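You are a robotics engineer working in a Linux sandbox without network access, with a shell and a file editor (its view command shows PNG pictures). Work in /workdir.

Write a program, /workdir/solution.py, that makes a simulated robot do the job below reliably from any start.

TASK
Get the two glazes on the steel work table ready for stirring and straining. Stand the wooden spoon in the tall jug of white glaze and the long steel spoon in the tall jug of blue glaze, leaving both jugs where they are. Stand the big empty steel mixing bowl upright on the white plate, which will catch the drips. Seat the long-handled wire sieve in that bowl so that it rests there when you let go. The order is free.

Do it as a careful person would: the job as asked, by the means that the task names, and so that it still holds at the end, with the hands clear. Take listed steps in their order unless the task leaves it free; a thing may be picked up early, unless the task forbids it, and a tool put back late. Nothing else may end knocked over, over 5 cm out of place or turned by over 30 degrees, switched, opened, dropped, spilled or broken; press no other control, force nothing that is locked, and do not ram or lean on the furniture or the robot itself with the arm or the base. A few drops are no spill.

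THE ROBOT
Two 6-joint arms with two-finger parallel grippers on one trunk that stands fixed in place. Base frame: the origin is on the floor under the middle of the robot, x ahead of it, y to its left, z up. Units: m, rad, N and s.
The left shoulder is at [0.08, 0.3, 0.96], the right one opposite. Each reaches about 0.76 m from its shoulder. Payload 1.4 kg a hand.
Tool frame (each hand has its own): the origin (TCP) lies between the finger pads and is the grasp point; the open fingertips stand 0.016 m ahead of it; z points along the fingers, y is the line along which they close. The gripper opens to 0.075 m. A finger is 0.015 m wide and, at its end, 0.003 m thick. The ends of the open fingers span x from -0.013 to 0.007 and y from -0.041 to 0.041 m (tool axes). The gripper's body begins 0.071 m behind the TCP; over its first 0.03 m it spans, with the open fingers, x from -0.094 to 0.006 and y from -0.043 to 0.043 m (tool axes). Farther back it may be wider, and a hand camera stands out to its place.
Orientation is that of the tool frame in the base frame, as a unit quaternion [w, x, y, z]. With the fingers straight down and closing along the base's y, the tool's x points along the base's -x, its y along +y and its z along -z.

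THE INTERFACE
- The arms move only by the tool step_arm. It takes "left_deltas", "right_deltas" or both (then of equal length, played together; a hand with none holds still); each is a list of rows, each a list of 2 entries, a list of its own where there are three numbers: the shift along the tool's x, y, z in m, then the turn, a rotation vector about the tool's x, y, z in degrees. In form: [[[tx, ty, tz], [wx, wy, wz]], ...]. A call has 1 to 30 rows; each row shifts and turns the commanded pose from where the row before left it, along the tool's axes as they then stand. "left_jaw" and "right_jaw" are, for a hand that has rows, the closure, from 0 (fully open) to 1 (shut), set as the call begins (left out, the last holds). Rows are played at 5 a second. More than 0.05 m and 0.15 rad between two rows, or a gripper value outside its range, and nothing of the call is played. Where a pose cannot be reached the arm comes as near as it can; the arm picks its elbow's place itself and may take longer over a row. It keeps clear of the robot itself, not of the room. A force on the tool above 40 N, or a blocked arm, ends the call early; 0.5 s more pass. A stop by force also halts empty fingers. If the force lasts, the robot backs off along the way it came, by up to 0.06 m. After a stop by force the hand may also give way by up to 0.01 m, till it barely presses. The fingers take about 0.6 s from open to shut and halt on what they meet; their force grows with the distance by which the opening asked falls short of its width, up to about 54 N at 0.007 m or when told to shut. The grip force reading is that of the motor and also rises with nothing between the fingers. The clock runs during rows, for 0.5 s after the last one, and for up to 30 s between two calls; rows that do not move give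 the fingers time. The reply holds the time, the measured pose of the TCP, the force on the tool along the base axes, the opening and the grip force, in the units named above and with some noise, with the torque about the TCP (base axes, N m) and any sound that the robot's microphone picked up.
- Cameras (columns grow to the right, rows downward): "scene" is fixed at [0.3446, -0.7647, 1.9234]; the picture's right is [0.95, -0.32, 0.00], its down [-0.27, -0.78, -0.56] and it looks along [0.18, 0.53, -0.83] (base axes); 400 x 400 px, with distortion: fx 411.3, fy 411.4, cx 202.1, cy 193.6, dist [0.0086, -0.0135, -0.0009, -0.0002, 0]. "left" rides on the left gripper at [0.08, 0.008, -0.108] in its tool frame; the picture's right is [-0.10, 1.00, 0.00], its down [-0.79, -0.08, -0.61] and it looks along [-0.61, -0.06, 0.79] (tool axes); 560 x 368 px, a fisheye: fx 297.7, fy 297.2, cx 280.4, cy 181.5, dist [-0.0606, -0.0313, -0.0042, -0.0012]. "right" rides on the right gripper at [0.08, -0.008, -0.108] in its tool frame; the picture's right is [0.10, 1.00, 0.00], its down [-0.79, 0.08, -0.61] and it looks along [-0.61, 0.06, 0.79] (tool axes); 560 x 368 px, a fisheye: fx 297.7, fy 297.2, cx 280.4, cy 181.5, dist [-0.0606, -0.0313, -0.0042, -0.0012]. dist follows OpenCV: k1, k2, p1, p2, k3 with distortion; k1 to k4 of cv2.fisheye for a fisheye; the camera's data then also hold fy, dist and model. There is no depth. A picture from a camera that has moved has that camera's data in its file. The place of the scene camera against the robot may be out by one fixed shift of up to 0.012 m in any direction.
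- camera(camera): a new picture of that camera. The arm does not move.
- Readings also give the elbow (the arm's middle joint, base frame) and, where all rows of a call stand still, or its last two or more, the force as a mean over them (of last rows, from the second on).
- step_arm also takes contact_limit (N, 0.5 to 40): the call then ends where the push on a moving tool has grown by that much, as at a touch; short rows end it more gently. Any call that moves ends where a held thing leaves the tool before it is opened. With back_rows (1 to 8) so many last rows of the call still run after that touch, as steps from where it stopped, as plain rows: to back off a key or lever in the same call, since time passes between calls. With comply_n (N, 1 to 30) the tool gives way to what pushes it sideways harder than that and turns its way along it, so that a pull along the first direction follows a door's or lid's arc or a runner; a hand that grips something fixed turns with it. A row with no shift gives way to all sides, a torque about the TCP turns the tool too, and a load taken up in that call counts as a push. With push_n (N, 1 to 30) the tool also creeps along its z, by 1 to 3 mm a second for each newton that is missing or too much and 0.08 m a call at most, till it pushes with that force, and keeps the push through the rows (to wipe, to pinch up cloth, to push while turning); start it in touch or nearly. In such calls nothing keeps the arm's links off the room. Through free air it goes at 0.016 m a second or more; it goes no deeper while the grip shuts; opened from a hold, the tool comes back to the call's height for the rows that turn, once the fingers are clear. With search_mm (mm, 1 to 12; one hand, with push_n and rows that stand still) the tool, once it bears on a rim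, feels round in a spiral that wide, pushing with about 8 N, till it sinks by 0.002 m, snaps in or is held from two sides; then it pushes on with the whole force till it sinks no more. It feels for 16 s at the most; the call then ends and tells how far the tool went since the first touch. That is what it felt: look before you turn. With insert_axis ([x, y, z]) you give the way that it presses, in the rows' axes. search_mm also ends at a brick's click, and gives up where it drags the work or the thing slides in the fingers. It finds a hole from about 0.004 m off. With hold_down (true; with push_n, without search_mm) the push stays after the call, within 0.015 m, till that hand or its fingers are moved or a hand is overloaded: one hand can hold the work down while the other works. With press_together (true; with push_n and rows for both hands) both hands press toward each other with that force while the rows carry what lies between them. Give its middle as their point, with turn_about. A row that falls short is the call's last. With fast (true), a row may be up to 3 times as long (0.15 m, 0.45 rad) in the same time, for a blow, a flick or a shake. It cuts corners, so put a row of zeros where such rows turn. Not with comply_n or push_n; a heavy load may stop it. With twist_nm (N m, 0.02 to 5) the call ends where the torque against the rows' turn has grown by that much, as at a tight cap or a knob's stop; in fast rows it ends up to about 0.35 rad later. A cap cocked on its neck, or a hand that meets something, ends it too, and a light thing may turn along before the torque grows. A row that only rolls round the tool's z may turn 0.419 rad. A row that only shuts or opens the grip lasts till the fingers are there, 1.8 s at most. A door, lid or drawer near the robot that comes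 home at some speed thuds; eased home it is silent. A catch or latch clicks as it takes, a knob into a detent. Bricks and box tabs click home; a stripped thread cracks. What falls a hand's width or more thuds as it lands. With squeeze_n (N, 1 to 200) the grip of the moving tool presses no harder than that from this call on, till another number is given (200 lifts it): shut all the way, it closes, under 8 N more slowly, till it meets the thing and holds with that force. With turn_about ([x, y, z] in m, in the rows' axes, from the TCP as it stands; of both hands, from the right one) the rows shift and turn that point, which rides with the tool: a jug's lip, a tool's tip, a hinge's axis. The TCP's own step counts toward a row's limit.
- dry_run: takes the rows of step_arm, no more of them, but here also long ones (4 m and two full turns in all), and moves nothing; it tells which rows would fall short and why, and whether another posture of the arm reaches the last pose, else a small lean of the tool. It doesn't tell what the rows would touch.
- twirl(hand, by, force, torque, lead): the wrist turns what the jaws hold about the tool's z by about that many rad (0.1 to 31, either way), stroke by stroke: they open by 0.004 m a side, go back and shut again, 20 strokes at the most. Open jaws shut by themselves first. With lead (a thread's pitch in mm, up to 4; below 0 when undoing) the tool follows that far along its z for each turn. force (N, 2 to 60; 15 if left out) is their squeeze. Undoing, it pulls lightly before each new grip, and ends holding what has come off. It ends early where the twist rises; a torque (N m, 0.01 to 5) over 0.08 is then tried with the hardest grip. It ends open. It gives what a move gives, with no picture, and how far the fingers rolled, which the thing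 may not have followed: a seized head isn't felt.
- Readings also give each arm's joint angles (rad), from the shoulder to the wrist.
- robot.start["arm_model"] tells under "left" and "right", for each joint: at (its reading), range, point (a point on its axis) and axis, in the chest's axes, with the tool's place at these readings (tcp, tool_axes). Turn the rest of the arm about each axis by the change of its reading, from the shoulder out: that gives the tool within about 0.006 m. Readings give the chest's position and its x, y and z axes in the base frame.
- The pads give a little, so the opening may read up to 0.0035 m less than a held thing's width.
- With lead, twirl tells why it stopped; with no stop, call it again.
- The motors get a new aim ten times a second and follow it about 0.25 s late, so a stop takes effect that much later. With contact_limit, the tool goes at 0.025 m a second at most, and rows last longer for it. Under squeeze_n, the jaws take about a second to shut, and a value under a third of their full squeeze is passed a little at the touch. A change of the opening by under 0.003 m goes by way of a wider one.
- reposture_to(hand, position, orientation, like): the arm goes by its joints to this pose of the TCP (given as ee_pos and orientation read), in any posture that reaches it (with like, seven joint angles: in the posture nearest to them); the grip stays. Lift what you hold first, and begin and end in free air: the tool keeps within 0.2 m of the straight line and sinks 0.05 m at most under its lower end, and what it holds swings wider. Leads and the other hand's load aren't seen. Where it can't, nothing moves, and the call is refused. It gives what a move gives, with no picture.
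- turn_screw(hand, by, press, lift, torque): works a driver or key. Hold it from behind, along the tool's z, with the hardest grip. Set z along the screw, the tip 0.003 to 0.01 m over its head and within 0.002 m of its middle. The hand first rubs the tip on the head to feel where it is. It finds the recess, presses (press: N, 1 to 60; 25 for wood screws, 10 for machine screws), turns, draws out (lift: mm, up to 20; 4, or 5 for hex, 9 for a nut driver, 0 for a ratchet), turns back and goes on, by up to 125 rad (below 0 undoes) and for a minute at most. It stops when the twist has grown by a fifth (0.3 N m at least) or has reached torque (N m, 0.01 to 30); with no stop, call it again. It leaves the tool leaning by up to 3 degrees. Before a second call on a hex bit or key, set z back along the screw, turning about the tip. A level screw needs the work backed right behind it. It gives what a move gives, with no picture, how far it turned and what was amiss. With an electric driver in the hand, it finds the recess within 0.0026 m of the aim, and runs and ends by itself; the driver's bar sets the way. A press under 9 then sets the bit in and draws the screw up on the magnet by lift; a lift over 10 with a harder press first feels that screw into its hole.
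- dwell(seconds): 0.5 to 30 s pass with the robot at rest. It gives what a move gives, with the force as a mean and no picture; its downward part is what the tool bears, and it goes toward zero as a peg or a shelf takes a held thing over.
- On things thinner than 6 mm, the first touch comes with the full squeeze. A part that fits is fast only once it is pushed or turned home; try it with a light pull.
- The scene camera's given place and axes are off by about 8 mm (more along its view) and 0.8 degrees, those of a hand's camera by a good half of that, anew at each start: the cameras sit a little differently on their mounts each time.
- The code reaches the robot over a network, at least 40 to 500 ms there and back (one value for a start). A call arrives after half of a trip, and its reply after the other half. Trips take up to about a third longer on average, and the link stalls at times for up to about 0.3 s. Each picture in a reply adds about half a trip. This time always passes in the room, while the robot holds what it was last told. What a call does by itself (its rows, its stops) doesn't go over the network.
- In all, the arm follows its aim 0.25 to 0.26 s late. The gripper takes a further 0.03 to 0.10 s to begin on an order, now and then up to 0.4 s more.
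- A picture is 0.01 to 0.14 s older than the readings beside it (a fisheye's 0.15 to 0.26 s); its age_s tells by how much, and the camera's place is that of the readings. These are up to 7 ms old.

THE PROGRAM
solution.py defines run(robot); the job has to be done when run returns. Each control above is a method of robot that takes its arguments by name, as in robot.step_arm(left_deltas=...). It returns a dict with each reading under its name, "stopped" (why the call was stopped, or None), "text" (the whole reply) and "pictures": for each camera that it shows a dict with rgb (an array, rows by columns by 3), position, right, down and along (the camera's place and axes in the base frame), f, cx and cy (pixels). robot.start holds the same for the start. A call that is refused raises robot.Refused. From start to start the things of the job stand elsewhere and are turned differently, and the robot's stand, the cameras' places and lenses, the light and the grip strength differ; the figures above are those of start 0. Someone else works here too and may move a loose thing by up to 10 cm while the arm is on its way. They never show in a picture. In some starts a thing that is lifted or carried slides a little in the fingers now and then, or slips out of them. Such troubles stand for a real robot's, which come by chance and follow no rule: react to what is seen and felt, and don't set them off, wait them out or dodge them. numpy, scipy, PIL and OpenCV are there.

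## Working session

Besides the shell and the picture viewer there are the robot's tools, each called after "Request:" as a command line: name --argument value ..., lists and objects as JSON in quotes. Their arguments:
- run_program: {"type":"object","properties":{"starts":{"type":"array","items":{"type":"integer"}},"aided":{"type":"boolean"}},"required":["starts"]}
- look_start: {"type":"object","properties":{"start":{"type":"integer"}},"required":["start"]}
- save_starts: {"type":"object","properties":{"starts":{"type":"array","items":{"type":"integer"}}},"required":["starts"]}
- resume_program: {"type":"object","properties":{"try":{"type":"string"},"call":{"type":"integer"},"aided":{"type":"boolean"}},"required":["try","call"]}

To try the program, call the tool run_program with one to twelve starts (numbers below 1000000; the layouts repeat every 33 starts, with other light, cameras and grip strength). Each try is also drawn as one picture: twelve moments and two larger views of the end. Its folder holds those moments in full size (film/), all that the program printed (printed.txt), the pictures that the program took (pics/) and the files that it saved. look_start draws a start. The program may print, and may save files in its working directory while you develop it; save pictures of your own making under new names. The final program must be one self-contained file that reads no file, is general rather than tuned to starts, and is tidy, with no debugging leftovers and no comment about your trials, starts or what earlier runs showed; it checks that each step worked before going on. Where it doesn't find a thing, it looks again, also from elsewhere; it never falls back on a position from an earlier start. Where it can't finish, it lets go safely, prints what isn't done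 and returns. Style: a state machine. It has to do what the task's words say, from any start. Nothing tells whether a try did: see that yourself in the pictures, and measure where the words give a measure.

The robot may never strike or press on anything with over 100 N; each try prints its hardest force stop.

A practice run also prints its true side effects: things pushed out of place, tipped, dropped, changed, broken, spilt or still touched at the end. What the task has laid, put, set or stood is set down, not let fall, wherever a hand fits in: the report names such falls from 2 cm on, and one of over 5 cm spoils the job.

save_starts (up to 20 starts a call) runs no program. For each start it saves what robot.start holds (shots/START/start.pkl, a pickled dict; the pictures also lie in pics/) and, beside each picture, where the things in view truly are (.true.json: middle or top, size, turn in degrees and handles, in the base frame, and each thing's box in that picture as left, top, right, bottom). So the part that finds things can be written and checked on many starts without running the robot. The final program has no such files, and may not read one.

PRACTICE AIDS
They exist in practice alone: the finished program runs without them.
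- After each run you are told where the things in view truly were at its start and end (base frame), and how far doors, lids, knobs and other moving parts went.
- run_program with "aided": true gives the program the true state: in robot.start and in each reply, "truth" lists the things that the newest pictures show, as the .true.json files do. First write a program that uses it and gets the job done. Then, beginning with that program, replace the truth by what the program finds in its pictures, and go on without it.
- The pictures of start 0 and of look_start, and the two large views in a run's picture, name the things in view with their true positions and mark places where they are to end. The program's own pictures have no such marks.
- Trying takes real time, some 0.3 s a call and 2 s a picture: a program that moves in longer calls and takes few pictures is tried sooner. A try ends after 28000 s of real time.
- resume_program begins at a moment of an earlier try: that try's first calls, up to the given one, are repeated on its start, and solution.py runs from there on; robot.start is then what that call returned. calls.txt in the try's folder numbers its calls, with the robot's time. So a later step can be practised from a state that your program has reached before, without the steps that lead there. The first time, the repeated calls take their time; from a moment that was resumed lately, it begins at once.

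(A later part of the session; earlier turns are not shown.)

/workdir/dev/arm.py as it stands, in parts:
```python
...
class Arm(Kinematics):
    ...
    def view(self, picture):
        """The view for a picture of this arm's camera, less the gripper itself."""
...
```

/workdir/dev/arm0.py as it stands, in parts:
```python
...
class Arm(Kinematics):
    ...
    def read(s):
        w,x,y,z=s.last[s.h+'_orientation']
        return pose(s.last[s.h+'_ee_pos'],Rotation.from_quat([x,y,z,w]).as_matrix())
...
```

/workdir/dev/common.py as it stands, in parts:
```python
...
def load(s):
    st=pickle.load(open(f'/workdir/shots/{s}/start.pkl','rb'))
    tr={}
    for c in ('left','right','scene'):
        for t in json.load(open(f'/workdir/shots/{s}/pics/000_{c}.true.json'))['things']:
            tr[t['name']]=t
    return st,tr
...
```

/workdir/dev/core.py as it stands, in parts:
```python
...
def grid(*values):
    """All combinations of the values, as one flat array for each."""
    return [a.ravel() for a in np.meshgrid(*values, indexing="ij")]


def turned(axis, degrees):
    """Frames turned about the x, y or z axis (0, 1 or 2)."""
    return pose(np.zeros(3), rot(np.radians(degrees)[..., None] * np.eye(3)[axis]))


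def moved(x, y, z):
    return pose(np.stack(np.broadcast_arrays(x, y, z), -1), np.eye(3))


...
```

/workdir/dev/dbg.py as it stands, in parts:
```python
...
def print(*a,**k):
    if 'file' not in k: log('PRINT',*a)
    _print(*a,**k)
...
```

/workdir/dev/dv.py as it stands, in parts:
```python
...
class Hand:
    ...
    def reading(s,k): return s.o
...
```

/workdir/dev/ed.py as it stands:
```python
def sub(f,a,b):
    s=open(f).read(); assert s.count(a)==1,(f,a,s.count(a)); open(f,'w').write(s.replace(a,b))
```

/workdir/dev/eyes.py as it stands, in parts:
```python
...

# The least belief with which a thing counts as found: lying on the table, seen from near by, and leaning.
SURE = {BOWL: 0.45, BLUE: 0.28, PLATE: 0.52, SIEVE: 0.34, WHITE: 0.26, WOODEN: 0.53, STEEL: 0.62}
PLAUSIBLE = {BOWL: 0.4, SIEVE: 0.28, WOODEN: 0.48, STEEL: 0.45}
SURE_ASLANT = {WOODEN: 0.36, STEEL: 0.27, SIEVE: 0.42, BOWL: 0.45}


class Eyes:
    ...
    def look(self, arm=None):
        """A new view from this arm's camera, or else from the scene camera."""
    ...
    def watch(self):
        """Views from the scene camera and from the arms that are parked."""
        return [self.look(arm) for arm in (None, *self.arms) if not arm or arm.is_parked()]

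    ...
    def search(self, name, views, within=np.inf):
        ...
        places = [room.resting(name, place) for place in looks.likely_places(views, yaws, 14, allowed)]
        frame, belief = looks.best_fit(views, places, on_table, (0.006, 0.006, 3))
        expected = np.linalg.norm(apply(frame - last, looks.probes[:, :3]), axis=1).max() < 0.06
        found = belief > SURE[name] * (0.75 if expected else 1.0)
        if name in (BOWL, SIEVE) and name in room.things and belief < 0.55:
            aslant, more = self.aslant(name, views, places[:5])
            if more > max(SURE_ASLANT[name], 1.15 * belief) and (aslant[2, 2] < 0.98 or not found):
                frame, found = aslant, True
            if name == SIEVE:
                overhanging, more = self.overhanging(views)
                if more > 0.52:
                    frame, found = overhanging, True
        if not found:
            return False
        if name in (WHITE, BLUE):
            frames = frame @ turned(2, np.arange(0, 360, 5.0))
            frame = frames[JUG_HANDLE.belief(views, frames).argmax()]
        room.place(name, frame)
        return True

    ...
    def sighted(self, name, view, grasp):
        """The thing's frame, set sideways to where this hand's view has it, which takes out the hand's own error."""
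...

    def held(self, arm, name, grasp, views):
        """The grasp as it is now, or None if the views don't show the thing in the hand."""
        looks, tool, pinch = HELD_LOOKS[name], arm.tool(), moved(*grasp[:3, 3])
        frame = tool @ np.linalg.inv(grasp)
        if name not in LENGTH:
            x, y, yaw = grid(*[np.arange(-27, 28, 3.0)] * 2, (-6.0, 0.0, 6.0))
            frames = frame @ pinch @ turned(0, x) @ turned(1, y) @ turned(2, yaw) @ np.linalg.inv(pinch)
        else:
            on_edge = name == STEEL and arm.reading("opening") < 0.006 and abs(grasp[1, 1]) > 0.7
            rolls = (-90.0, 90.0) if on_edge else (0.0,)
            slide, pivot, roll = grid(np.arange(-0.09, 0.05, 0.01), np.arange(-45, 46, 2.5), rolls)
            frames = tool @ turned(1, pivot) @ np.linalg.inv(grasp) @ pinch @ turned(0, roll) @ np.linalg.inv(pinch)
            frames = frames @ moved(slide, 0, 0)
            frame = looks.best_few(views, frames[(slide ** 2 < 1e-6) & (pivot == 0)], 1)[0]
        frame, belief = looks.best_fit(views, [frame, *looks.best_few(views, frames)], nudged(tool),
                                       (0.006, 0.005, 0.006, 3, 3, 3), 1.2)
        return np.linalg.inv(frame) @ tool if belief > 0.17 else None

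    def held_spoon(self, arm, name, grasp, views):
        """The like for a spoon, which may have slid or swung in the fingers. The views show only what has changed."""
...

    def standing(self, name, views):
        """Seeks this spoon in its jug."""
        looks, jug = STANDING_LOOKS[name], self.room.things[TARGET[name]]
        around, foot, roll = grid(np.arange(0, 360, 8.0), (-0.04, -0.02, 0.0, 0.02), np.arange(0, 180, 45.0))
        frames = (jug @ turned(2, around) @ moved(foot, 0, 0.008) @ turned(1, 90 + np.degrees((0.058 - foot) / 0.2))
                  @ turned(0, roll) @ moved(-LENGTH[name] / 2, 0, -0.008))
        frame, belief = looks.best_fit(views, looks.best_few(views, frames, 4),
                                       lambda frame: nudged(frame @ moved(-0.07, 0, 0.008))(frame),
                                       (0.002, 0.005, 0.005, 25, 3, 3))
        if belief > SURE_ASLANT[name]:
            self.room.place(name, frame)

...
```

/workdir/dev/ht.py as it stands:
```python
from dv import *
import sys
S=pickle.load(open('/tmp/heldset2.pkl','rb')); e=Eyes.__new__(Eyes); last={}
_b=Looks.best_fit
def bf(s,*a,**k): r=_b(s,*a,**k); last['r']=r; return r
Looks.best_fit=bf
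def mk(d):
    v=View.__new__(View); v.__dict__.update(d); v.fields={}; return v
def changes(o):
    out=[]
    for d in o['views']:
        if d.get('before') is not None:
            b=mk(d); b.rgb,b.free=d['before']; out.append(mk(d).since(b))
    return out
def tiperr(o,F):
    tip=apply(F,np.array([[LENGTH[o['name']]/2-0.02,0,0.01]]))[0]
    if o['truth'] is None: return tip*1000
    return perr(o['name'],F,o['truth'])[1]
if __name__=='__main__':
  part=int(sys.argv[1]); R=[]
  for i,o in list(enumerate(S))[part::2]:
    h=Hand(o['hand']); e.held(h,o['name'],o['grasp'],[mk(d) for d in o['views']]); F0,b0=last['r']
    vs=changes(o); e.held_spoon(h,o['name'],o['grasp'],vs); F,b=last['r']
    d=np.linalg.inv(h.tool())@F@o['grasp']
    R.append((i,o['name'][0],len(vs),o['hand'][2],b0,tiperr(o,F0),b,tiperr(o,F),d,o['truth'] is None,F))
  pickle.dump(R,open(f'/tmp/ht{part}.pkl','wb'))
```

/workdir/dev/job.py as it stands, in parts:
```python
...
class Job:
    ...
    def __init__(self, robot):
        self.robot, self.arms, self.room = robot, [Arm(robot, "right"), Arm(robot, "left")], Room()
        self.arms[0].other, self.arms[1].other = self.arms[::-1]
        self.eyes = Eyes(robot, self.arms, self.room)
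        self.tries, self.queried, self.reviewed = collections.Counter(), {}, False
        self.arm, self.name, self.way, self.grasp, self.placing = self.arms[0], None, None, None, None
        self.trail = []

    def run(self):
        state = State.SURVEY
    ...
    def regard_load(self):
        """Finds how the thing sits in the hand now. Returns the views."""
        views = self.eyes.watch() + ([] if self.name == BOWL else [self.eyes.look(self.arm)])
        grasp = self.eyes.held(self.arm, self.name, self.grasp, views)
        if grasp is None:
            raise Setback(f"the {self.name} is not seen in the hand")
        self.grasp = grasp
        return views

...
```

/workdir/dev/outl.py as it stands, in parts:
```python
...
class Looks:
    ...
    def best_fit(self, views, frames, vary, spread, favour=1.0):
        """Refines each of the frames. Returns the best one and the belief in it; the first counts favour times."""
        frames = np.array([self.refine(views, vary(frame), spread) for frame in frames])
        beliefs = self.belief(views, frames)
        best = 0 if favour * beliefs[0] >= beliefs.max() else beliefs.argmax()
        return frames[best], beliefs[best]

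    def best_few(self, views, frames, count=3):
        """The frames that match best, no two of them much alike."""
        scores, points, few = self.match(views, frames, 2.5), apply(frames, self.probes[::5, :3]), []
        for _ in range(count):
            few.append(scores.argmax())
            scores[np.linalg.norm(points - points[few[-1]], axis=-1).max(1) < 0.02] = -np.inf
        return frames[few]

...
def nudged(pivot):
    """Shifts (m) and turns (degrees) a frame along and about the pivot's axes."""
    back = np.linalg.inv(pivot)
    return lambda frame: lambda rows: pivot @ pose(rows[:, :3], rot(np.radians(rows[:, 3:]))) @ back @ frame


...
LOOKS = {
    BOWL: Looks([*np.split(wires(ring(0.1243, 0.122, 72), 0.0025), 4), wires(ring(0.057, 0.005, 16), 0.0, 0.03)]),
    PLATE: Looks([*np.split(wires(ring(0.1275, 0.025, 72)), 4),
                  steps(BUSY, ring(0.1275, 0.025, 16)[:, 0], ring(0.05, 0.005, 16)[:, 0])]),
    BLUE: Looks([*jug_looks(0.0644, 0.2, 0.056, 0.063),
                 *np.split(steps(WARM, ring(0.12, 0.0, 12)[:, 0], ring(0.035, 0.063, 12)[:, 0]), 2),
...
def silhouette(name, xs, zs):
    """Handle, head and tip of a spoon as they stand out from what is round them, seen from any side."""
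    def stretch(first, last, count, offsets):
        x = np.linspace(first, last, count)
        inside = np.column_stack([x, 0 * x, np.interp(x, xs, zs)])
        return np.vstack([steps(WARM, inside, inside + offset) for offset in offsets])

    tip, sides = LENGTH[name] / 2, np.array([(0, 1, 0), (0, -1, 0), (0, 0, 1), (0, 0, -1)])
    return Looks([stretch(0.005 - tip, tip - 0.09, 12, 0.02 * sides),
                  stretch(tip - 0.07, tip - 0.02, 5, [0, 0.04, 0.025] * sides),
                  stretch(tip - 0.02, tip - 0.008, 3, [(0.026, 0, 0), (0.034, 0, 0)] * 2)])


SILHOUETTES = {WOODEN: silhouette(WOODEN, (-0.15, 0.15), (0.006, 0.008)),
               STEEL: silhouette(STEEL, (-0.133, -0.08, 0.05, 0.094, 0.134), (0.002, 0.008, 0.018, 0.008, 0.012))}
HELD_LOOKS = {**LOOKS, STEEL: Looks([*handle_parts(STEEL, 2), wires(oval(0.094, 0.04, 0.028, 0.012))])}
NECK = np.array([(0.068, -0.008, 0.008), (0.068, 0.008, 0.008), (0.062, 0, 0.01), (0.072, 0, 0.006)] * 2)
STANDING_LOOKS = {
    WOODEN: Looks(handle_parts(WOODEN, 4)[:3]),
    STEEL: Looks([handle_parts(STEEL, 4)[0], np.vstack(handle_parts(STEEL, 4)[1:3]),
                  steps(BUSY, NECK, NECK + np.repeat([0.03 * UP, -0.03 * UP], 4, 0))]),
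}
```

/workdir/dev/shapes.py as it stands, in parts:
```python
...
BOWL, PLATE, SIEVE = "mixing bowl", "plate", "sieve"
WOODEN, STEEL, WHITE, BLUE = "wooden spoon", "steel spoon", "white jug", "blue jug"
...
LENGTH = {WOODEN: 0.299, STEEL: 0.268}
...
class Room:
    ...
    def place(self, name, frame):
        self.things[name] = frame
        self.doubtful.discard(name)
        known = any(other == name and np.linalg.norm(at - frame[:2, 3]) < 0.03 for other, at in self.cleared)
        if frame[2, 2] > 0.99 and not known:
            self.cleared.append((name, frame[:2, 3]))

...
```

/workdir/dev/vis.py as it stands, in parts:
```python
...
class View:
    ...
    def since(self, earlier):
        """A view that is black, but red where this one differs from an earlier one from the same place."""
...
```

```bash
cd /workdir/dev; export OMP_NUM_THREADS=1; cat > e6.py <<'EOF'
from ed import sub
import re
s=open('eyes.py').read()
a=s.index('    def held(self'); b=s.index('    def standing(self')
s=s[:a]+'''    def held(self, arm, name, grasp, views):
        """The grasp as it is now, or None if the views don't show the thing in the hand."""
        looks, tool, pinch = HELD_LOOKS[name], arm.tool(), moved(*grasp[:3, 3])
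        frame = tool @ np.linalg.inv(grasp)
        if name not in LENGTH:
            x, y, yaw = grid(*[np.arange(-27, 28, 3.0)] * 2, (-6.0, 0.0, 6.0))
            frames = frame @ pinch @ turned(0, x) @ turned(1, y) @ turned(2, yaw) @ np.linalg.inv(pinch)
        else:
            on_edge = name == STEEL and arm.reading("opening") < 0.006 and abs(grasp[1, 1]) > 0.7
            slide, depth, pivot, roll = grid(0.01 * np.arange(-9, 5), (-0.008, 0.0, 0.008), np.arange(-45, 46, 2.5),
                                             (-90.0, 90.0) if on_edge else (0.0,))
            frames = (tool @ moved(0, 0, depth) @ turned(1, pivot) @ np.linalg.inv(grasp)
                      @ pinch @ turned(0, roll) @ np.linalg.inv(pinch) @ moved(slide, 0, 0))
            frame = looks.best_few(views, frames[(slide == 0) & (depth == 0) & (pivot == 0)], 1)[0]
        frame, belief = looks.best_fit(views, [frame, *looks.best_few(views, frames)], nudged(tool),
                                       (0.006, 0.005, 0.006, 3, 3, 3), 1.2)
        return np.linalg.inv(frame) @ tool if belief > SURE_HELD[name] else None

'''+s[b:]
open('eyes.py','w').write(s)
sub('eyes.py','''# The least belief with which a thing counts as found: lying on the table, seen from near by, and leaning.
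''','''# The least belief with which a thing counts as found: lying on the table, seen from near by, leaning, and held.
''')
sub('eyes.py','''SURE_ASLANT = {WOODEN: 0.36, STEEL: 0.27, SIEVE: 0.42, BOWL: 0.45}
''','''SURE_ASLANT = {WOODEN: 0.36, STEEL: 0.27, SIEVE: 0.42, BOWL: 0.45}
SURE_HELD = {WOODEN: 0.24, STEEL: 0.22, SIEVE: 0.17, BOWL: 0.17}
''')
s=open('outl.py').read()
a=s.index('SILHOUETTES = {'); b=s.index('NECK = ')
s=s[:a]+'''HELD_LOOKS = {
    **LOOKS,
    WOODEN: silhouette(WOODEN, (-0.15, 0.15), (0.006, 0.008)),
    STEEL: silhouette(STEEL, (-0.133, -0.08, 0.05, 0.094, 0.134), (0.002, 0.008, 0.018, 0.008, 0.012)),
}
'''+s[b:]
s=s.replace('''    """Handle, head and tip of a spoon as they stand out from what is round them, seen from any side."""
''','''    """Handle, head and tip of a spoon with the profile xs, zs, as they show from any side in a view of changes."""

''')
open('outl.py','w').write(s)
sub('job.py','''        views = self.eyes.watch() + ([] if self.name == BOWL else [self.eyes.look(self.arm)])
        grasp = self.eyes.held(self.arm, self.name, self.grasp, views)
''','''        views = self.eyes.watch() + ([self.eyes.look(self.arm)] if self.name == SIEVE else [])
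        changes = [view.since(earlier) for view, earlier in zip(views, self.backdrop)]
        grasp = self.eyes.held(self.arm, self.name, self.grasp, changes or views)
''')
sub('job.py','''        """Finds how the thing sits in the hand now. Returns the views."""
''','''        """Finds how the thing sits in the hand now, a thin spoon by what it hides of the backdrop. Returns the views."""
''')
sub('job.py','''        if name == SIEVE:
            self.room.place(name, self.eyes.sighted(name, view, self.grasp))
''','''        if name == SIEVE:
            self.room.place(name, self.eyes.sighted(name, view, self.grasp))
        self.backdrop = self.eyes.watch() if name in LENGTH and self.way.target else []
''')
sub('job.py','''        self.trail = []

    def run''','''        self.trail, self.backdrop = [], []

    def run''')
EOF
python3 e6.py; cat > ht3.py <<'EOF'
from ht import *
part=int(sys.argv[1]); R=[]
for i,o in list(enumerate(S))[part::2]:
    vs=changes(o)
    if len(vs)<2: continue
    h=Hand(o['hand']); row=[i,o['name'][0],o['truth'] is None]
    for views,g in ((vs,o['grasp']),(vs[:1],o['grasp']),(vs[1:],o['grasp']),(vs,o['grasp']@turned(1,75.)),(vs,o['grasp']@turned(1,-75.))):
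        e.held(h,o['name'],g,views); F,b=last['r']; row.append((b,tiperr(o,F)))
    R.append(row)
pickle.dump(R,open(f'/tmp/ht{part}.pkl','wb'))
EOF
cat > ht4.py <<'EOF'
from dv import *
R=sorted(pickle.load(open('/tmp/ht0.pkl','rb'))+pickle.load(open('/tmp/ht1.pkl','rb')),key=lambda r:r[0]); N=np.linalg.norm
for n in 'ws':
  for k,t in enumerate(('both','scene','left','wrong+','wrong-')):
    Q=[r[3+k] for r in R if r[1]==n and not r[2]]
    print(n,t,len(Q),'xy',np.percentile([N(q[1][:2]) for q in Q],(50,90,100)).round(),'z',np.percentile([abs(q[1][2]) for q in Q],(50,90,100)).round(),'belief',np.percentile([q[0] for q in Q],(0,10,50,90,100)).round(2))
for r in R:
    if r[2]: print(r[0],[('%.2f'%b,t.round().tolist()) for b,t in r[3:6]])
EOF
time (python3 ht3.py 0 & python3 ht3.py 1; wait); python3 ht4.py
```

```text
w both 12 xy [ 9. 12. 14.] z [5. 7. 7.] belief [0.51 0.57 0.64 0.69 0.69]
w scene 12 xy [10. 15. 18.] z [ 8. 12. 14.] belief [0.27 0.4  0.51 0.55 0.62]
w left 12 xy [10. 15. 19.] z [ 4.  7. 11.] belief [0.29 0.48 0.55 0.6  0.6 ]
w wrong+ 12 xy [ 97. 165. 282.] z [184. 313. 383.] belief [0.04 0.05 0.08 0.34 0.48]
w wrong- 12 xy [402. 442. 468.] z [ 86. 119. 138.] belief [0.06 0.11 0.19 0.3  0.4 ]
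s both 29 xy [11. 23. 32.] z [ 7. 11. 69.] belief [0.34 0.41 0.51 0.56 0.64]
s scene 29 xy [14. 20. 53.] z [ 8. 18. 68.] belief [0.15 0.33 0.42 0.49 0.58]
s left 29 xy [10. 22. 33.] z [ 5. 12. 14.] belief [0.28 0.32 0.4  0.47 0.53]
s wrong+ 29 xy [ 43.  97. 121.] z [153. 341. 393.] belief [0.04 0.05 0.06 0.15 0.23]
s wrong- 29 xy [151. 277. 416.] z [ 59.  95. 125.] belief [0.08 0.1  0.13 0.19 0.25]
62 [('0.42', [489.0, -36.0, 1246.0]), ('0.36', [494.0, -0.0, 1222.0]), ('0.31', [492.0, -43.0, 1246.0])]
63 [('0.52', [376.0, -91.0, 1208.0]), ('0.45', [376.0, -90.0, 1208.0]), ('0.16', [365.0, -115.0, 1253.0])]
64 [('0.52', [375.0, -97.0, 1222.0]), ('0.45', [375.0, -95.0, 1221.0]), ('0.17', [363.0, -117.0, 1267.0])]
65 [('0.47', [538.0, -39.0, 1248.0]), ('0.46', [546.0, -25.0, 1238.0]), ('0.34', [537.0, -41.0, 1249.0])]
real	0m23.788s
user	0m42.581s
sys	0m1.275s
```

```bash
cd /workdir/dev && ls && git status 2>/dev/null | head -3; diff <(cat ../solution.py) bak25/solution.py && echo same; wc -l *.py
```

```text
a.py
a1.py
a2.py
aid.py
arm.py
arm0.py
b.py
b_re.py
b_seat.py
b_stand.py
b_tg.py
ba.py
ba2.py
bak13
bak14
bak17
bak18
bak19
bak20
bak21
bak22
bak23
bak24
bak25
c.py
cal1.py
cal2.py
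cam.py
common.py
core.py
cover.py
cv2_.py
cv3.py
cv4.py
cv5.py
d.py
dbg.py
drop.py
dv.py
e.py
e1.py
e2.py
e3.py
e4.py
e5.py
e6.py
ed.py
edge.py
eyes.py
f.py
f2.py
free0.pkl
free4.pkl
g.pkl
g.py
g2.py
g3.py
g4.py
h.py
h1.py
h2.py
h3.py
h4.py
h5.py
h6.py
hs.py
hs2.py
ht.py
ht2.py
ht3.py
ht4.py
i.py
j.py
job.py
k.py
kin.py
l.py
l2.sh
l3.sh
lg.sh
lib.py
lib0.py
lint.py
m.png
m0.png
m1.png
m2.png
m3.png
mk.sh
mkd.sh
mm.py
mont.py
only_sieve.py
outl.py
p1.py
p10.py
p11.py
p12.py
p13.py
p2.py
p3.py
p4.py
p5.py
p6.py
p7.py
p8.py
p9.py
plan.py
probe98.py
probe_dry.py
probe_far.py
pv.py
q1.py
q2.py
q3.py
q4.py
q5.py
q6.py
q7.py
q8.py
r1.py
r2.py
replay.py
resurvey.py
rp2.py
rp3.py
s1.py
same.py
shapes.py
t.py
t1.py
t10.py
t1011.py
t11.py
t12.py
t13.py
t2.py
t3.py
t3b.py
t4.py
t5.py
t6.py
t7.py
t8.py
t9.py
tidy.py
v1.py
v2.py
v3.py
v4.py
v5.py
v6.py
v7.py
v8.py
vis.py
vis0.py
w1.py
w10.py
w2.py
w3.py
w4.py
w5.py
w6.py
w7.py
w8.py
w9.py
same
    20 a.py
    74 a1.py
    91 a2.py
    13 aid.py
   218 arm.py
    36 arm0.py
     8 b.py
    22 b_re.py
    18 b_seat.py
    25 b_stand.py
    14 b_tg.py
    59 ba.py
    48 ba2.py
    15 c.py
    52 cal1.py
    24 cal2.py
    38 cam.py
    20 common.py
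   122 core.py
    54 cover.py
    16 cv2_.py
    13 cv3.py
    15 cv4.py
    17 cv5.py
    20 d.py
    96 dbg.py
    15 drop.py
    63 dv.py
     4 e.py
    13 e1.py
    20 e2.py
    15 e3.py
    33 e4.py
    19 e5.py
    64 e6.py
     2 ed.py
    29 edge.py
   197 eyes.py
    33 f.py
    34 f2.py
    40 g.py
    22 g2.py
    26 g3.py
    29 g4.py
    15 h.py
    18 h1.py
    15 h2.py
    13 h3.py
    15 h4.py
     9 h5.py
     8 h6.py
    13 hs.py
    39 hs2.py
    26 ht.py
     8 ht2.py
    10 ht3.py
     8 ht4.py
     8 i.py
    22 j.py
   327 job.py
    20 k.py
    55 kin.py
    15 l.py
    41 lib.py
    45 lib0.py
    15 lint.py
    12 mm.py
     6 mont.py
     3 only_sieve.py
   193 outl.py
    18 p1.py
    13 p10.py
    22 p11.py
    17 p12.py
     9 p13.py
    12 p2.py
    15 p3.py
    23 p4.py
    19 p5.py
     5 p6.py
     8 p7.py
     7 p8.py
     9 p9.py
   280 plan.py
     9 probe98.py
    19 probe_dry.py
    12 probe_far.py
     9 pv.py
    21 q1.py
    18 q2.py
    21 q3.py
    14 q4.py
    13 q5.py
    15 q6.py
    18 q7.py
    11 q8.py
    23 r1.py
    24 r2.py
    37 replay.py
    24 resurvey.py
    24 rp2.py
    25 rp3.py
     7 s1.py
    30 same.py
   133 shapes.py
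    10 t.py
     2 t1.py
    15 t10.py
    12 t1011.py
     9 t11.py
    15 t12.py
    18 t13.py
    15 t2.py
    26 t3.py
    24 t3b.py
    10 t4.py
    18 t5.py
    12 t6.py
    14 t7.py
    17 t8.py
    15 t9.py
   276 tidy.py
    25 v1.py
    15 v2.py
    12 v3.py
    17 v4.py
    18 v5.py
    16 v6.py
    17 v7.py
    39 v8.py
   178 vis.py
   150 vis0.py
    15 w1.py
    11 w10.py
    11 w2.py
    29 w3.py
    22 w4.py
    35 w5.py
    12 w6.py
    11 w7.py
    26 w8.py
    17 w9.py
  4913 total
```

```bash
cd /workdir/dev && cat eyes.py
```

```text
# Finding and checking


# The least belief with which a thing counts as found: lying on the table, seen from near by, leaning, and held.
SURE = {BOWL: 0.45, BLUE: 0.28, PLATE: 0.52, SIEVE: 0.34, WHITE: 0.26, WOODEN: 0.53, STEEL: 0.62}
PLAUSIBLE = {BOWL: 0.4, SIEVE: 0.28, WOODEN: 0.48, STEEL: 0.45}
SURE_ASLANT = {WOODEN: 0.36, STEEL: 0.27, SIEVE: 0.42, BOWL: 0.45}
SURE_HELD = {WOODEN: 0.24, STEEL: 0.22, SIEVE: 0.17, BOWL: 0.17}


class Eyes:
    """Takes pictures and keeps the room in step with what they show."""

    def __init__(self, robot, arms, room):
        self.robot, self.arms, self.room = robot, arms, room
        self.correction = np.eye(4)

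    def look(self, arm=None):
        """A new view from this arm's camera, or else from the scene camera."""
        camera = arm.hand if arm else "scene"
        picture = self.robot.camera(camera=camera)["pictures"][camera]
        view = arm.view(picture) if arm else View(picture)
        if not arm:
            view.frame = view.frame @ self.correction
        return view.without([part for other in self.arms if other is not arm for part in other.outline()])

    def watch(self):
        """Views from the scene camera and from the arms that are parked."""
        return [self.look(arm) for arm in (None, *self.arms) if not arm or arm.is_parked()]

    def align(self):
        """Finds how the scene camera truly sits, from the things already found. Returns its view."""
        view, parts = self.look(), []
        for name, frame in self.room.things.items():
            probes = LOOKS[name].probes
            parts.append(np.hstack([apply(frame, probes[:, :3]), apply(frame, probes[:, 3:6]), probes[:, 6:]]))
        looks, vary = Looks(parts), nudged(view.frame)
        pitch, yaw = grid(*[np.arange(-3, 3.1, 0.3)] * 2)
        rows = np.column_stack([np.zeros((len(yaw), 3)), pitch, yaw, 0 * yaw])
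        guesses = looks.best_few([view], vary(np.eye(4))(rows))
        spread = (0.006, 0.006, 0.012, 0.3, 0.3, 0.8)
        errors = np.array([looks.refine([view], vary(guess), spread, (3.0, 1.5, 1.5)) for guess in guesses])
        self.correction = np.linalg.inv(errors[looks.match([view], errors, 1.5).argmax()] @ view.frame) @ view.frame
        view.frame, view.fields = view.frame @ self.correction, {}
        return view

    def unhidden(self, views, name):
        """The views less the other things that are tall enough to hide this one."""
        parts = [apply(frame, SHAPES[other].balls[:, :3]) for other, frame in self.room.things.items()
                 if other != name and SHAPES[other].top > SHAPES[name].top - 0.01 and other not in self.room.doubtful]
        return [view.without(parts) for view in views]

    def vacant(self, cells, radius, skip=()):
        """Where on the table the middle of something of this radius can be."""
        free = np.min([np.linalg.norm((cells - arm.base)[..., :2], axis=-1) for arm in self.arms], 0) < 0.76
        for name, frame in self.room.things.items():
            if name not in skip and name not in LENGTH and name not in self.room.doubtful:
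                apart = np.linalg.norm(cells[..., :2] - frame[:2, 3], axis=-1)
                free &= apart > SHAPES[name].wall[-1, 0] + radius - 0.03
        return free

    def search(self, name, views, within=np.inf):
        """Seeks the thing on the table, this near to where it was last."""
        looks, views, room = LOOKS[name], self.unhidden(views, name), self.room
        last = room.things.get(name, np.eye(4))
        radius = 0.0 if name in LENGTH else SHAPES[name].wall[-1, 0]
        partners = [name, TARGET.get(name), *(other for other in TARGET if TARGET[other] == name)]

        def allowed(cells):
            near = np.linalg.norm(cells[..., :2] - last[:2, 3], axis=-1) < within
            return near & self.vacant(cells, radius, partners)

        yaws = np.arange(0, 360, 5.0) if name in (SIEVE, WOODEN, STEEL) else [0.0]
        places = [room.resting(name, place) for place in looks.likely_places(views, yaws, 14, allowed)]
        frame, belief = looks.best_fit(views, places, on_table, (0.006, 0.006, 3))
        expected = np.linalg.norm(apply(frame - last, looks.probes[:, :3]), axis=1).max() < 0.06
        found = belief > SURE[name] * (0.75 if expected else 1.0)
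        if name in (BOWL, SIEVE) and name in room.things and belief < 0.55:
            aslant, more = self.aslant(name, views, places[:5])
            if more > max(SURE_ASLANT[name], 1.15 * belief) and (aslant[2, 2] < 0.98 or not found):
                frame, found = aslant, True
            if name == SIEVE:
                overhanging, more = self.overhanging(views)
                if more > 0.52:
                    frame, found = overhanging, True
        if not found:
            return False
        if name in (WHITE, BLUE):
            frames = frame @ turned(2, np.arange(0, 360, 5.0))
            frame = frames[JUG_HANDLE.belief(views, frames).argmax()]
        room.place(name, frame)
        return True

    def aslant(self, name, views, places):
        """The best frame near one of these places for a leaning bowl or a sieve tipped onto its handle."""
        looks, rim = LOOKS[name], moved(0, 0, SHAPES[name].wall[-1, 1] - 0.004)
        yaws = np.arange(0, 360, 20.0 if name == BOWL else 5.0)
        x, y, yaw, tilt = grid(*[(-0.012, 0.0, 0.012)] * 2, yaws, (12.0, 21.0, 30.0))
        leanings = moved(x, y, 0.0005 * tilt) @ rim @ turned(2, yaw) @ turned(1, tilt) @ np.linalg.inv(rim)
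        frames = np.vstack([shifted(leanings, place[:3, 3]) for place in places])
        frames = frames[frames[:, 0, 3] < self.room.front() + (0.35 if name == BOWL else 0.25)]
        if not len(frames):
            return None, 0.0
        return looks.best_fit(views, looks.best_few(views, frames, 4),
                              lambda frame: nudged(frame @ rim)(frame), (0.008, 0.008, 0.008, 5, 5, 3))

    def overhanging(self, views):
        """The best frame for the sieve lying on its side at the table's edge, where little more than its rim shows."""
        x, y, yaw = grid(self.room.front() + np.arange(-0.042, 0.04, 0.012),
                         self.room.things[SIEVE][1, 3] + np.arange(-0.24, 0.25, 0.012), np.arange(110, 251, 7.0))
        frames = moved(x, y, TABLE + 0.087) @ turned(2, yaw) @ turned(1, 70.0) @ np.linalg.inv(SIEVE_RIM)
        return RIM_LOOKS.best_fit(views, RIM_LOOKS.best_few(views, frames, 4),
                                  lambda frame: nudged(frame @ SIEVE_RIM)(frame), (0.008, 0.008, 0.008, 4, 6, 0.1))

    def search_bottles(self, views):
        """Seeks the small bottles of colour, which the arms must keep clear of."""
        places = BOTTLE_LOOKS.likely_places(views, [0.0], 10, lambda cells: self.vacant(cells, 0.07))
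        frames = np.array([BOTTLE_LOOKS.refine(views, on_table(place), (0.005, 0.005, 1)) for place in places])
        self.room.bottles = list(frames[BOTTLE_LOOKS.belief(views, frames) > 0.32])

    def recheck(self, name, views, near=False):
        """The thing's frame, or None if the views show that it has been moved. near: they are sure to show it."""
        views, last = self.unhidden(views, name), self.room.things[name]
        looks = RIM_LOOKS if overhangs(name, last) else LOOKS[name]
        x, y = grid(*[np.arange(-0.108, 0.11, 0.006)] * 2)
        frames = np.array([looks.refine(views, on_table(frame), (0.006, 0.006, 2 if name in TARGET else 0.1))
                           for frame in (last, *looks.best_few(views, moved(x, y, 0) @ last, 2))])
        match, elsewhere = looks.match(views, frames, 1.5), np.linalg.norm((frames - last)[:, :3, 3], axis=1) > 0.02
        rivals = elsewhere & (match > 1.15 * match[0] + 0.05) & (near | (looks.belief(views, frames) > 0.27))
        return None if rivals.any() or (near and looks.plausibility(views, frames[0]) < PLAUSIBLE[name]) else frames[0]

    def sighted(self, name, view, grasp):
        """The thing's frame, set sideways to where this hand's view has it, which takes out the hand's own error."""
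        last = self.room.things[name]
        looks, vary = RIM_LOOKS if overhangs(name, last) else LOOKS[name], nudged(last @ grasp)
        x, y, z = grid(0.006 * np.arange(-3, 4), 0.003 * np.arange(-9, 10), 0.006 * np.arange(-2, 3))
        guesses = looks.best_few([view], vary(last)(np.column_stack([x, y, z, 0 * x, 0 * x, 0 * x])))
        frame = looks.best_fit([view], guesses, vary, (0.004, 0.003, 0.004, 2, 2, 2))[0]
        agree, seen = looks.evidence([view], frame[None], 1.5).sum((1, 2))
        aside = (np.linalg.inv(last @ grasp) @ frame @ grasp)[1, 3]
        return shifted(last, aside * (last @ grasp)[:3, 1]) if agree > 0.35 * seen + 2 else last

    def held(self, arm, name, grasp, views):
        """The grasp as it is now, or None if the views don't show the thing in the hand."""
        looks, tool, pinch = HELD_LOOKS[name], arm.tool(), moved(*grasp[:3, 3])
        frame = tool @ np.linalg.inv(grasp)
        if name not in LENGTH:
            x, y, yaw = grid(*[np.arange(-27, 28, 3.0)] * 2, (-6.0, 0.0, 6.0))
            frames = frame @ pinch @ turned(0, x) @ turned(1, y) @ turned(2, yaw) @ np.linalg.inv(pinch)
        else:
            on_edge = name == STEEL and arm.reading("opening") < 0.006 and abs(grasp[1, 1]) > 0.7
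            slide, depth, pivot, roll = grid(0.01 * np.arange(-9, 5), (-0.008, 0.0, 0.008), np.arange(-45, 46, 2.5),
                                             (-90.0, 90.0) if on_edge else (0.0,))
            frames = (tool @ moved(0, 0, depth) @ turned(1, pivot) @ np.linalg.inv(grasp)
                      @ pinch @ turned(0, roll) @ np.linalg.inv(pinch) @ moved(slide, 0, 0))
            frame = looks.best_few(views, frames[(slide == 0) & (depth == 0) & (pivot == 0)], 1)[0]
        frame, belief = looks.best_fit(views, [frame, *looks.best_few(views, frames)], nudged(tool),
                                       (0.006, 0.005, 0.006, 3, 3, 3), 1.2)
        return np.linalg.inv(frame) @ tool if belief > SURE_HELD[name] else None

    def standing(self, name, views):
        """Seeks this spoon in its jug."""
        looks, jug = STANDING_LOOKS[name], self.room.things[TARGET[name]]
        around, foot, roll = grid(np.arange(0, 360, 8.0), (-0.04, -0.02, 0.0, 0.02), np.arange(0, 180, 45.0))
        frames = (jug @ turned(2, around) @ moved(foot, 0, 0.008) @ turned(1, 90 + np.degrees((0.058 - foot) / 0.2))
                  @ turned(0, roll) @ moved(-LENGTH[name] / 2, 0, -0.008))
        frame, belief = looks.best_fit(views, looks.best_few(views, frames, 4),
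                                       lambda frame: nudged(frame @ moved(-0.07, 0, 0.008))(frame),
                                       (0.002, 0.005, 0.005, 25, 3, 3))
        if belief > SURE_ASLANT[name]:
            self.room.place(name, frame)

    def seated(self, views):
        """Seeks the sieve in the bowl."""
        looks, bowl = LOOKS[SIEVE], self.room.things[BOWL]
        yaw, out, up = grid(np.arange(0, 360, 3.0), (-0.008, 0.0, 0.008), (-0.005, 0.003, 0.011))
        frames = bowl @ turned(2, yaw) @ moved(out, 0, up) @ SEAT
        frame, belief = looks.best_fit(views, looks.best_few(views, frames, 4),
                                       lambda frame: nudged(frame @ moved(0, 0, 0.08))(frame),
                                       (0.008, 0.008, 0.008, 6, 4, 3))
        if belief > SURE_ASLANT[SIEVE]:
            self.room.place(SIEVE, frame)

    def check(self, name, views):
        """Seeks the thing where the task wants it, in views of that place. It stays doubtful if it isn't seen."""
        self.room.doubtful.add(name)
        if name in LENGTH:
            jug = self.recheck(TARGET[name], views)
            if jug is None:
                self.search(TARGET[name], views, 0.15)
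            else:
                self.room.place(TARGET[name], jug)
            self.standing(name, views)
        elif self.search(BOWL, views, 0.2) and name == SIEVE:
            self.seated(views)
```

```bash
cd /workdir/dev && cat job.py
```

```text
# The job


class State(enum.Enum):
    SURVEY = enum.auto()    # look over the table, calibrate the cameras and find the things
    CHOOSE = enum.auto()    # pick the next thing that is not yet in its place
    LOCATE = enum.auto()    # look again for whatever is in doubt
    APPROACH = enum.auto()  # plan the grasp and bring the hand over it
    AIM = enum.auto()       # check from near by that the thing is still there
    GRASP = enum.auto()     # go down, shut the fingers and check their opening
    TURN = enum.auto()      # lay an awkward thing afresh on the table
    CARRY = enum.auto()     # lift it and take it to above its target
    ALIGN = enum.auto()     # check how it sits in the hand, and that the target is still there
    PLACE = enum.auto()     # lower it, let go and draw back
    VERIFY = enum.auto()    # check that it is in its place
    RECOVER = enum.auto()   # after a setback: put back what is held and free the hand
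    REVIEW = enum.auto()    # check once more that everything is in its place
    FINISH = enum.auto()    # take both hands clear
    END = enum.auto()


# The openings that show a thing to be in the fingers.
HELD = {BOWL: (0.003, 0.025), WOODEN: (0.006, 0.02), STEEL: (0.0007, 0.02), SIEVE: (0.001, 0.025)}
# The cost of a grasp above which turning the thing first is considered.
AWKWARD = {BOWL: np.inf, WOODEN: 2.5, STEEL: 2.5, SIEVE: 10.0}
# The azimuths (degrees) from which each arm looks over the table.
SWEEP = {"right": (-55, -30, -5, 20, 45), "left": (50, 25, 0, -28)}
MOST_TRIES = 10


class Job:
    """The state machine. Each state is a method that returns the next state or raises Setback."""

    def __init__(self, robot):
        self.robot, self.arms, self.room = robot, [Arm(robot, "right"), Arm(robot, "left")], Room()
        self.arms[0].other, self.arms[1].other = self.arms[::-1]
        self.eyes = Eyes(robot, self.arms, self.room)
        self.tries, self.queried, self.reviewed = collections.Counter(), {}, False
        self.arm, self.name, self.way, self.grasp, self.placing = self.arms[0], None, None, None, None
        self.trail, self.backdrop = [], []

    def run(self):
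        state = State.SURVEY
        while state is not State.END:
            try:
                state = getattr(self, "on_" + state.name.lower())()
            except (Setback, self.robot.Refused) as why:
                print(f"{state.name}: {why}")
                state = {State.FINISH: State.END, State.RECOVER: State.CHOOSE}.get(state, State.RECOVER)
        for name, target in TARGET.items():
            if not self.room.settled(name):
                print(f"Not done: the {name} is not seen {'on' if target == PLATE else 'in'} the {target}.")

    def on_survey(self):
        for arm in self.arms:
            up = arm.solve(shifted(arm.home, UP * max(0.0, 1.0 - arm.home[2, 3])))[0]
            aside = arm.inverse(arm.aim(45 * np.sign(arm.base[1]), 0.26, 1.2, 50, 0, 0))[0]
            self.move(arm, [up, arm.raised(up, 0.1), aside], opening=NARROW)
        views = []
        for arm in self.arms:
            own = self.sweep(arm, SWEEP[arm.hand])
            arm.calibrate(own)
            views += own
        missing = [name for name in SURE if not self.eyes.search(name, views)]
        views.append(self.eyes.align())
        for name in missing:
            self.eyes.search(name, views)
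        self.eyes.search_bottles(views)
        return State.CHOOSE

    def on_choose(self):
        left = [name for name in TARGET if not self.room.settled(name) and self.tries[name] < MOST_TRIES
                and (name != SIEVE or self.room.settled(BOWL))]
        if not left:
            return State.FINISH if self.reviewed else State.REVIEW
        self.name = min(left, key=lambda name: self.tries[name] // (MOST_TRIES // 2))
        self.tries[self.name] += 1
        return State.LOCATE

    def on_locate(self):
        for name in (BLUE, WHITE, TARGET[self.name], self.name):
            if name not in self.room.things or name in self.room.doubtful:
                self.find(name)
        if self.room.settled(self.name) or (self.name == SIEVE and not self.room.settled(BOWL)):
            return State.CHOOSE
        return State.APPROACH

    def on_approach(self):
        self.arm, self.way, self.grasp = self.plan()
        self.go(self.arm, self.picking(HOVER), self.way.opening)
        return State.AIM

    def on_aim(self):
        arm, name = self.arm, self.name
        for height in (HOVER, HOVER / 2):
            self.move(arm, [arm.trimmed(self.picking(height))], 0.015)
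            arm.settle(self.picking(height), 0.004)
            view = self.eyes.look(arm)
            self.room.place(name, self.confirm(name, [view, self.eyes.look()]))
        if name == SIEVE:
            self.room.place(name, self.eyes.sighted(name, view, self.grasp))
        self.backdrop = self.eyes.watch() if name in LENGTH and self.way.target else []
        return State.GRASP

    def on_grasp(self):
        arm, name = self.arm, self.name
        arm.settle(self.picking(HOVER / 2))
        self.move(arm, [arm.trimmed(self.picking(0.02))], 0.015)
        arm.follow([arm.trimmed(self.picking(-0.012 * (name in LENGTH)))], 0.006)
        arm.grip(0.0)
        if not HELD[name][0] < arm.reading("opening") < HELD[name][1]:
            raise Setback(f"the fingers have not shut on the {name}")
        return State.CARRY if self.way.target else State.TURN

    def on_turn(self):
        arm, name, room = self.arm, self.name, self.room
        goal = best_placing(arm, room, name, self.way, self.grasp)[2]
        if goal is None:
            raise Setback(f"no room to turn the {name}")
        path = arm.solve(blend(room.things[name], goal, np.linspace(0, 1, 7)) @ self.grasp)[0]
        stop = arm.follow([*arm.raised(path, 0.018 if name in LENGTH else 0.03), path[-1]], 0.012)
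        room.place(name, arm.tool() @ np.linalg.inv(self.grasp) if stop else goal)
        room.doubtful.add(name)
        self.let_go(0.08, self.way.release)
        return State.CHOOSE

    def on_carry(self):
        arm, name = self.arm, self.name
        self.trail, self.placing = [self.picking()], None
        self.room.doubtful.add(name)
        if name == SIEVE:
            self.draw_in()
        self.carry([arm.raised(arm.aimed(), HOVER)], 0.012)
        self.bring_over()
        return State.ALIGN

    def on_align(self):
        arm, name = self.arm, self.name
        for _ in range(3):
            views = self.regard_load()
            load = apply(arm.tool(), held_balls(name, self.grasp)[:, :3])
            self.confirm(TARGET[name], [view.without([load]) for view in views])
            if self.bring_over() < 0.1:
                break
        return State.PLACE

    def on_place(self):
        arm, name, q = self.arm, self.name, self.placing
        arm.settle(self.way.raised(arm, q, self.way.drop), 0.004)
        self.carry([arm.trimmed(self.way.raised(arm, q, 0.035))], 0.02)
        self.room.place(name, arm.tool_at(q) @ np.linalg.inv(self.grasp))
        if not arm.follow([arm.trimmed(q)], 0.006) and name != SIEVE:
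            arm.follow([arm.raised(q, -0.008)], 0.006)
        self.let_go(0.14, self.way.release)
        return State.VERIFY

    def on_verify(self):
        self.room.doubtful.add(self.name)
        self.eyes.check(self.name, self.look_at(TARGET[self.name], (-15, 15)))
        return State.CHOOSE

    def on_recover(self):
        arm = self.arm
        if self.trail and arm.reading("opening") > HELD[self.name][0]:
            self.put_back()
        if self.name in self.room.things:
            self.room.doubtful.add(self.name)
        self.let_go(max(TABLE + 0.25 - arm.tool()[2, 3], 0.01) / 2, self.way.opening if self.way else NARROW)
        return State.CHOOSE

    def on_review(self):
        self.reviewed = True
        for pair in ((WOODEN, STEEL), (BOWL, SIEVE)):
            settled = [name for name in pair if self.room.settled(name)]
            views = self.look_at(TARGET[settled[0]], (-15, 15)) if settled else []
            for name in settled:
                self.eyes.check(name, views)
        return State.CHOOSE

    def on_finish(self):
        for arm in self.arms:
            self.go(arm, arm.parked)
        return State.END

    def plan(self):
        """The arm, the handling and the grasp for the present thing; it is turned first where that is easier."""
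        room, name = self.room, self.name
        for arm in self.by_nearness(name):
            way = handling(room, name)
            cost, grasp = (np.inf, None) if overhangs(name, room.things[name]) else best_grasp(arm, room, name, way)
            if cost > AWKWARD[name]:
                turning = turning_handling(arm, room, name, way)
                turning_cost, turning_grasp = best_grasp(arm, room, name, turning)
                if turning_cost + self.tries[name] < cost:
                    way, grasp = turning, turning_grasp
            if grasp is not None:
                return arm, way, grasp
        raise Setback(f"no way to take hold of the {name}")

    def confirm(self, name, views):
        """The thing's frame. Where it seems to have been moved it is sought anew, but only once for each place."""
        last, frame = self.room.things[name], self.eyes.recheck(name, views, name == self.name)
        if frame is None and np.linalg.norm(last[:3, 3] - self.queried.get(name, np.inf)) > 0.012:
            self.queried[name] = last[:3, 3]
            self.room.doubtful.add(name)
            raise Setback(f"the {name} is not where it was")
        return last if frame is None else frame

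    def picking(self, height=0.0):
        """The posture for the planned grasp, or this far short of it."""
        return self.way.hovering(self.arm, self.room.things[self.name] @ self.grasp, height)

    def draw_in(self):
        """Takes the sieve to where it can't roll off the table before it goes any higher."""
        arm, room = self.arm, self.room
        frames = low_way(arm, room, self.grasp, best_placing(arm, room, SIEVE, self.way, self.grasp)[2])
        self.carry(arm.trimmed(arm.solve(frames @ self.grasp)[0]), 0.012)
        room.things[SIEVE] = shifted(frames[-1], -SKIM * UP)
        self.trail = [self.picking(), arm.aimed()]
        self.regard_load()

    def regard_load(self):
        """Finds how the thing sits in the hand now, a thin spoon by what it hides of the backdrop. Returns the views."""
        views = self.eyes.watch() + ([self.eyes.look(self.arm)] if self.name == SIEVE else [])
        changes = [view.since(earlier) for view, earlier in zip(views, self.backdrop)]
        grasp = self.eyes.held(self.arm, self.name, self.grasp, changes or views)
        if grasp is None:
            raise Setback(f"the {self.name} is not seen in the hand")
        self.grasp = grasp
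        return views

    def bring_over(self):
        """Carries the thing to above its target. Returns by how much the plan for setting it down has changed."""
        arm, name, before = self.arm, self.name, self.placing
        self.placing = best_placing(arm, self.room, name, handling(self.room, name, True), self.grasp, before)[1]
        if self.placing is None:
            raise Setback(f"no way to set the {name} down as it is held")
        change = np.inf if before is None else abs(self.placing - before).max()
        if change >= 0.1:
            arm.load = held_balls(name, self.grasp)
            arm.load[:, 3] += 0.12 * np.linalg.norm(arm.load[:, :3], axis=1)
            level = None if name in LENGTH else self.grasp[2, :3]
            over = self.way.raised(arm, self.placing, self.way.drop + 0.03)
            self.carry(route(arm, self.room, over, (name,), level), 0.03)
        return change

    def carry(self, postures, step):
        """Moves the held thing, notes the way back and checks that it is still held."""
        self.trail += list(postures)
        self.move(self.arm, postures, step)
        if self.arm.reading("opening") < HELD[self.name][0]:
            raise Setback(f"the {self.name} has slipped out")

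    def put_back(self):
        """Takes the held thing back the way it came, going on after a stop, and lowers it to where it lay."""
        arm, (start, *way) = self.arm, self.trail
        if self.name == SIEVE and arm.leeway(self.picking()) > 0.03:
            start = self.picking()
        for _ in range(5):
            nearest = np.linalg.norm(way - arm.posture(), axis=1).argmin()
            if not arm.follow(way[nearest::-1], 0.025):
                break
        arm.follow([start], 0.01)

    def let_go(self, rise, opening):
        arm = self.arm
        arm.load, self.trail = np.zeros((0, 4)), []
        arm.grip(opening)
        arm.follow([arm.raised(arm.posture(), rise)], 0.015)

    def find(self, name):
        """Looks for the thing where it was last, then round that place, then over the whole table."""
        room, target = self.room, self.room.things.get(TARGET.get(name))
        rounds = [((-12, 12), 0.16), ((-35, -18, 0, 18, 35), 0.35)] if name in room.things else []
        for offsets, within in rounds + [(None, np.inf)]:
            views = self.look_at(name, offsets)
            if self.eyes.search(name, views, within):
                return
            if target is not None and (offsets is None or np.linalg.norm((room.things[name] - target)[:2, 3]) < 0.15):
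                self.eyes.check(name, views)
                if room.settled(name):
                    return
        room.things.pop(name, None)
        self.tries[self.name] += 2
        raise Setback(f"the {name} is nowhere to be seen")

    def look_at(self, name, offsets):
        """Views of a thing's place from these azimuths beside it; without offsets, of the whole table."""
        if offsets is None:
            views = [view for arm in self.arms for view in self.sweep(arm, np.add(SWEEP[arm.hand], 8))]
        else:
            arm = self.by_nearness(name)[0]
            views = self.sweep(arm, np.degrees(bearing(self.room.things[name][:3, 3] - arm.base)) + offsets)
        return views + self.eyes.watch()

    def sweep(self, arm, azimuths):
        """Views from above, with the camera on either side of the hand, and from the front. The arm ends parked."""
        poses = [arm.aim(azimuth, 0.41, 1.28, 62, -18, -110) for azimuth in azimuths]
        poses += [arm.aim(azimuth, 0.27, 1.23, 50, 0, 0) for azimuth in (azimuths[-1], azimuths[0])]
        poses += [arm.aim(azimuth, 0.41, 1.28, 62, 18, 110) for azimuth in azimuths]
        views = []
        for frame in poses:
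            self.go(arm, arm.inverse(frame)[0], NARROW)
            views.append(self.eyes.look(arm))
        self.go(arm, arm.parked)
        return views

    def by_nearness(self, name):
        return sorted(self.arms, key=lambda arm: np.linalg.norm(self.room.things[name][:3, 3] - arm.base))

    def go(self, arm, posture, opening=None):
        """Takes an empty hand to the posture, with the other arm out of the way."""
        if not arm.other.is_parked():
            self.move(arm.other, route(arm.other, self.room, arm.other.parked))
        self.arm = arm
        self.move(arm, route(arm, self.room, posture), opening=opening)

    def move(self, arm, postures, step=0.04, **options):
        stop = arm.follow(postures, step, **options)
        if stop:
            raise Setback(stop)


def run(robot):
    Job(robot).run()
```

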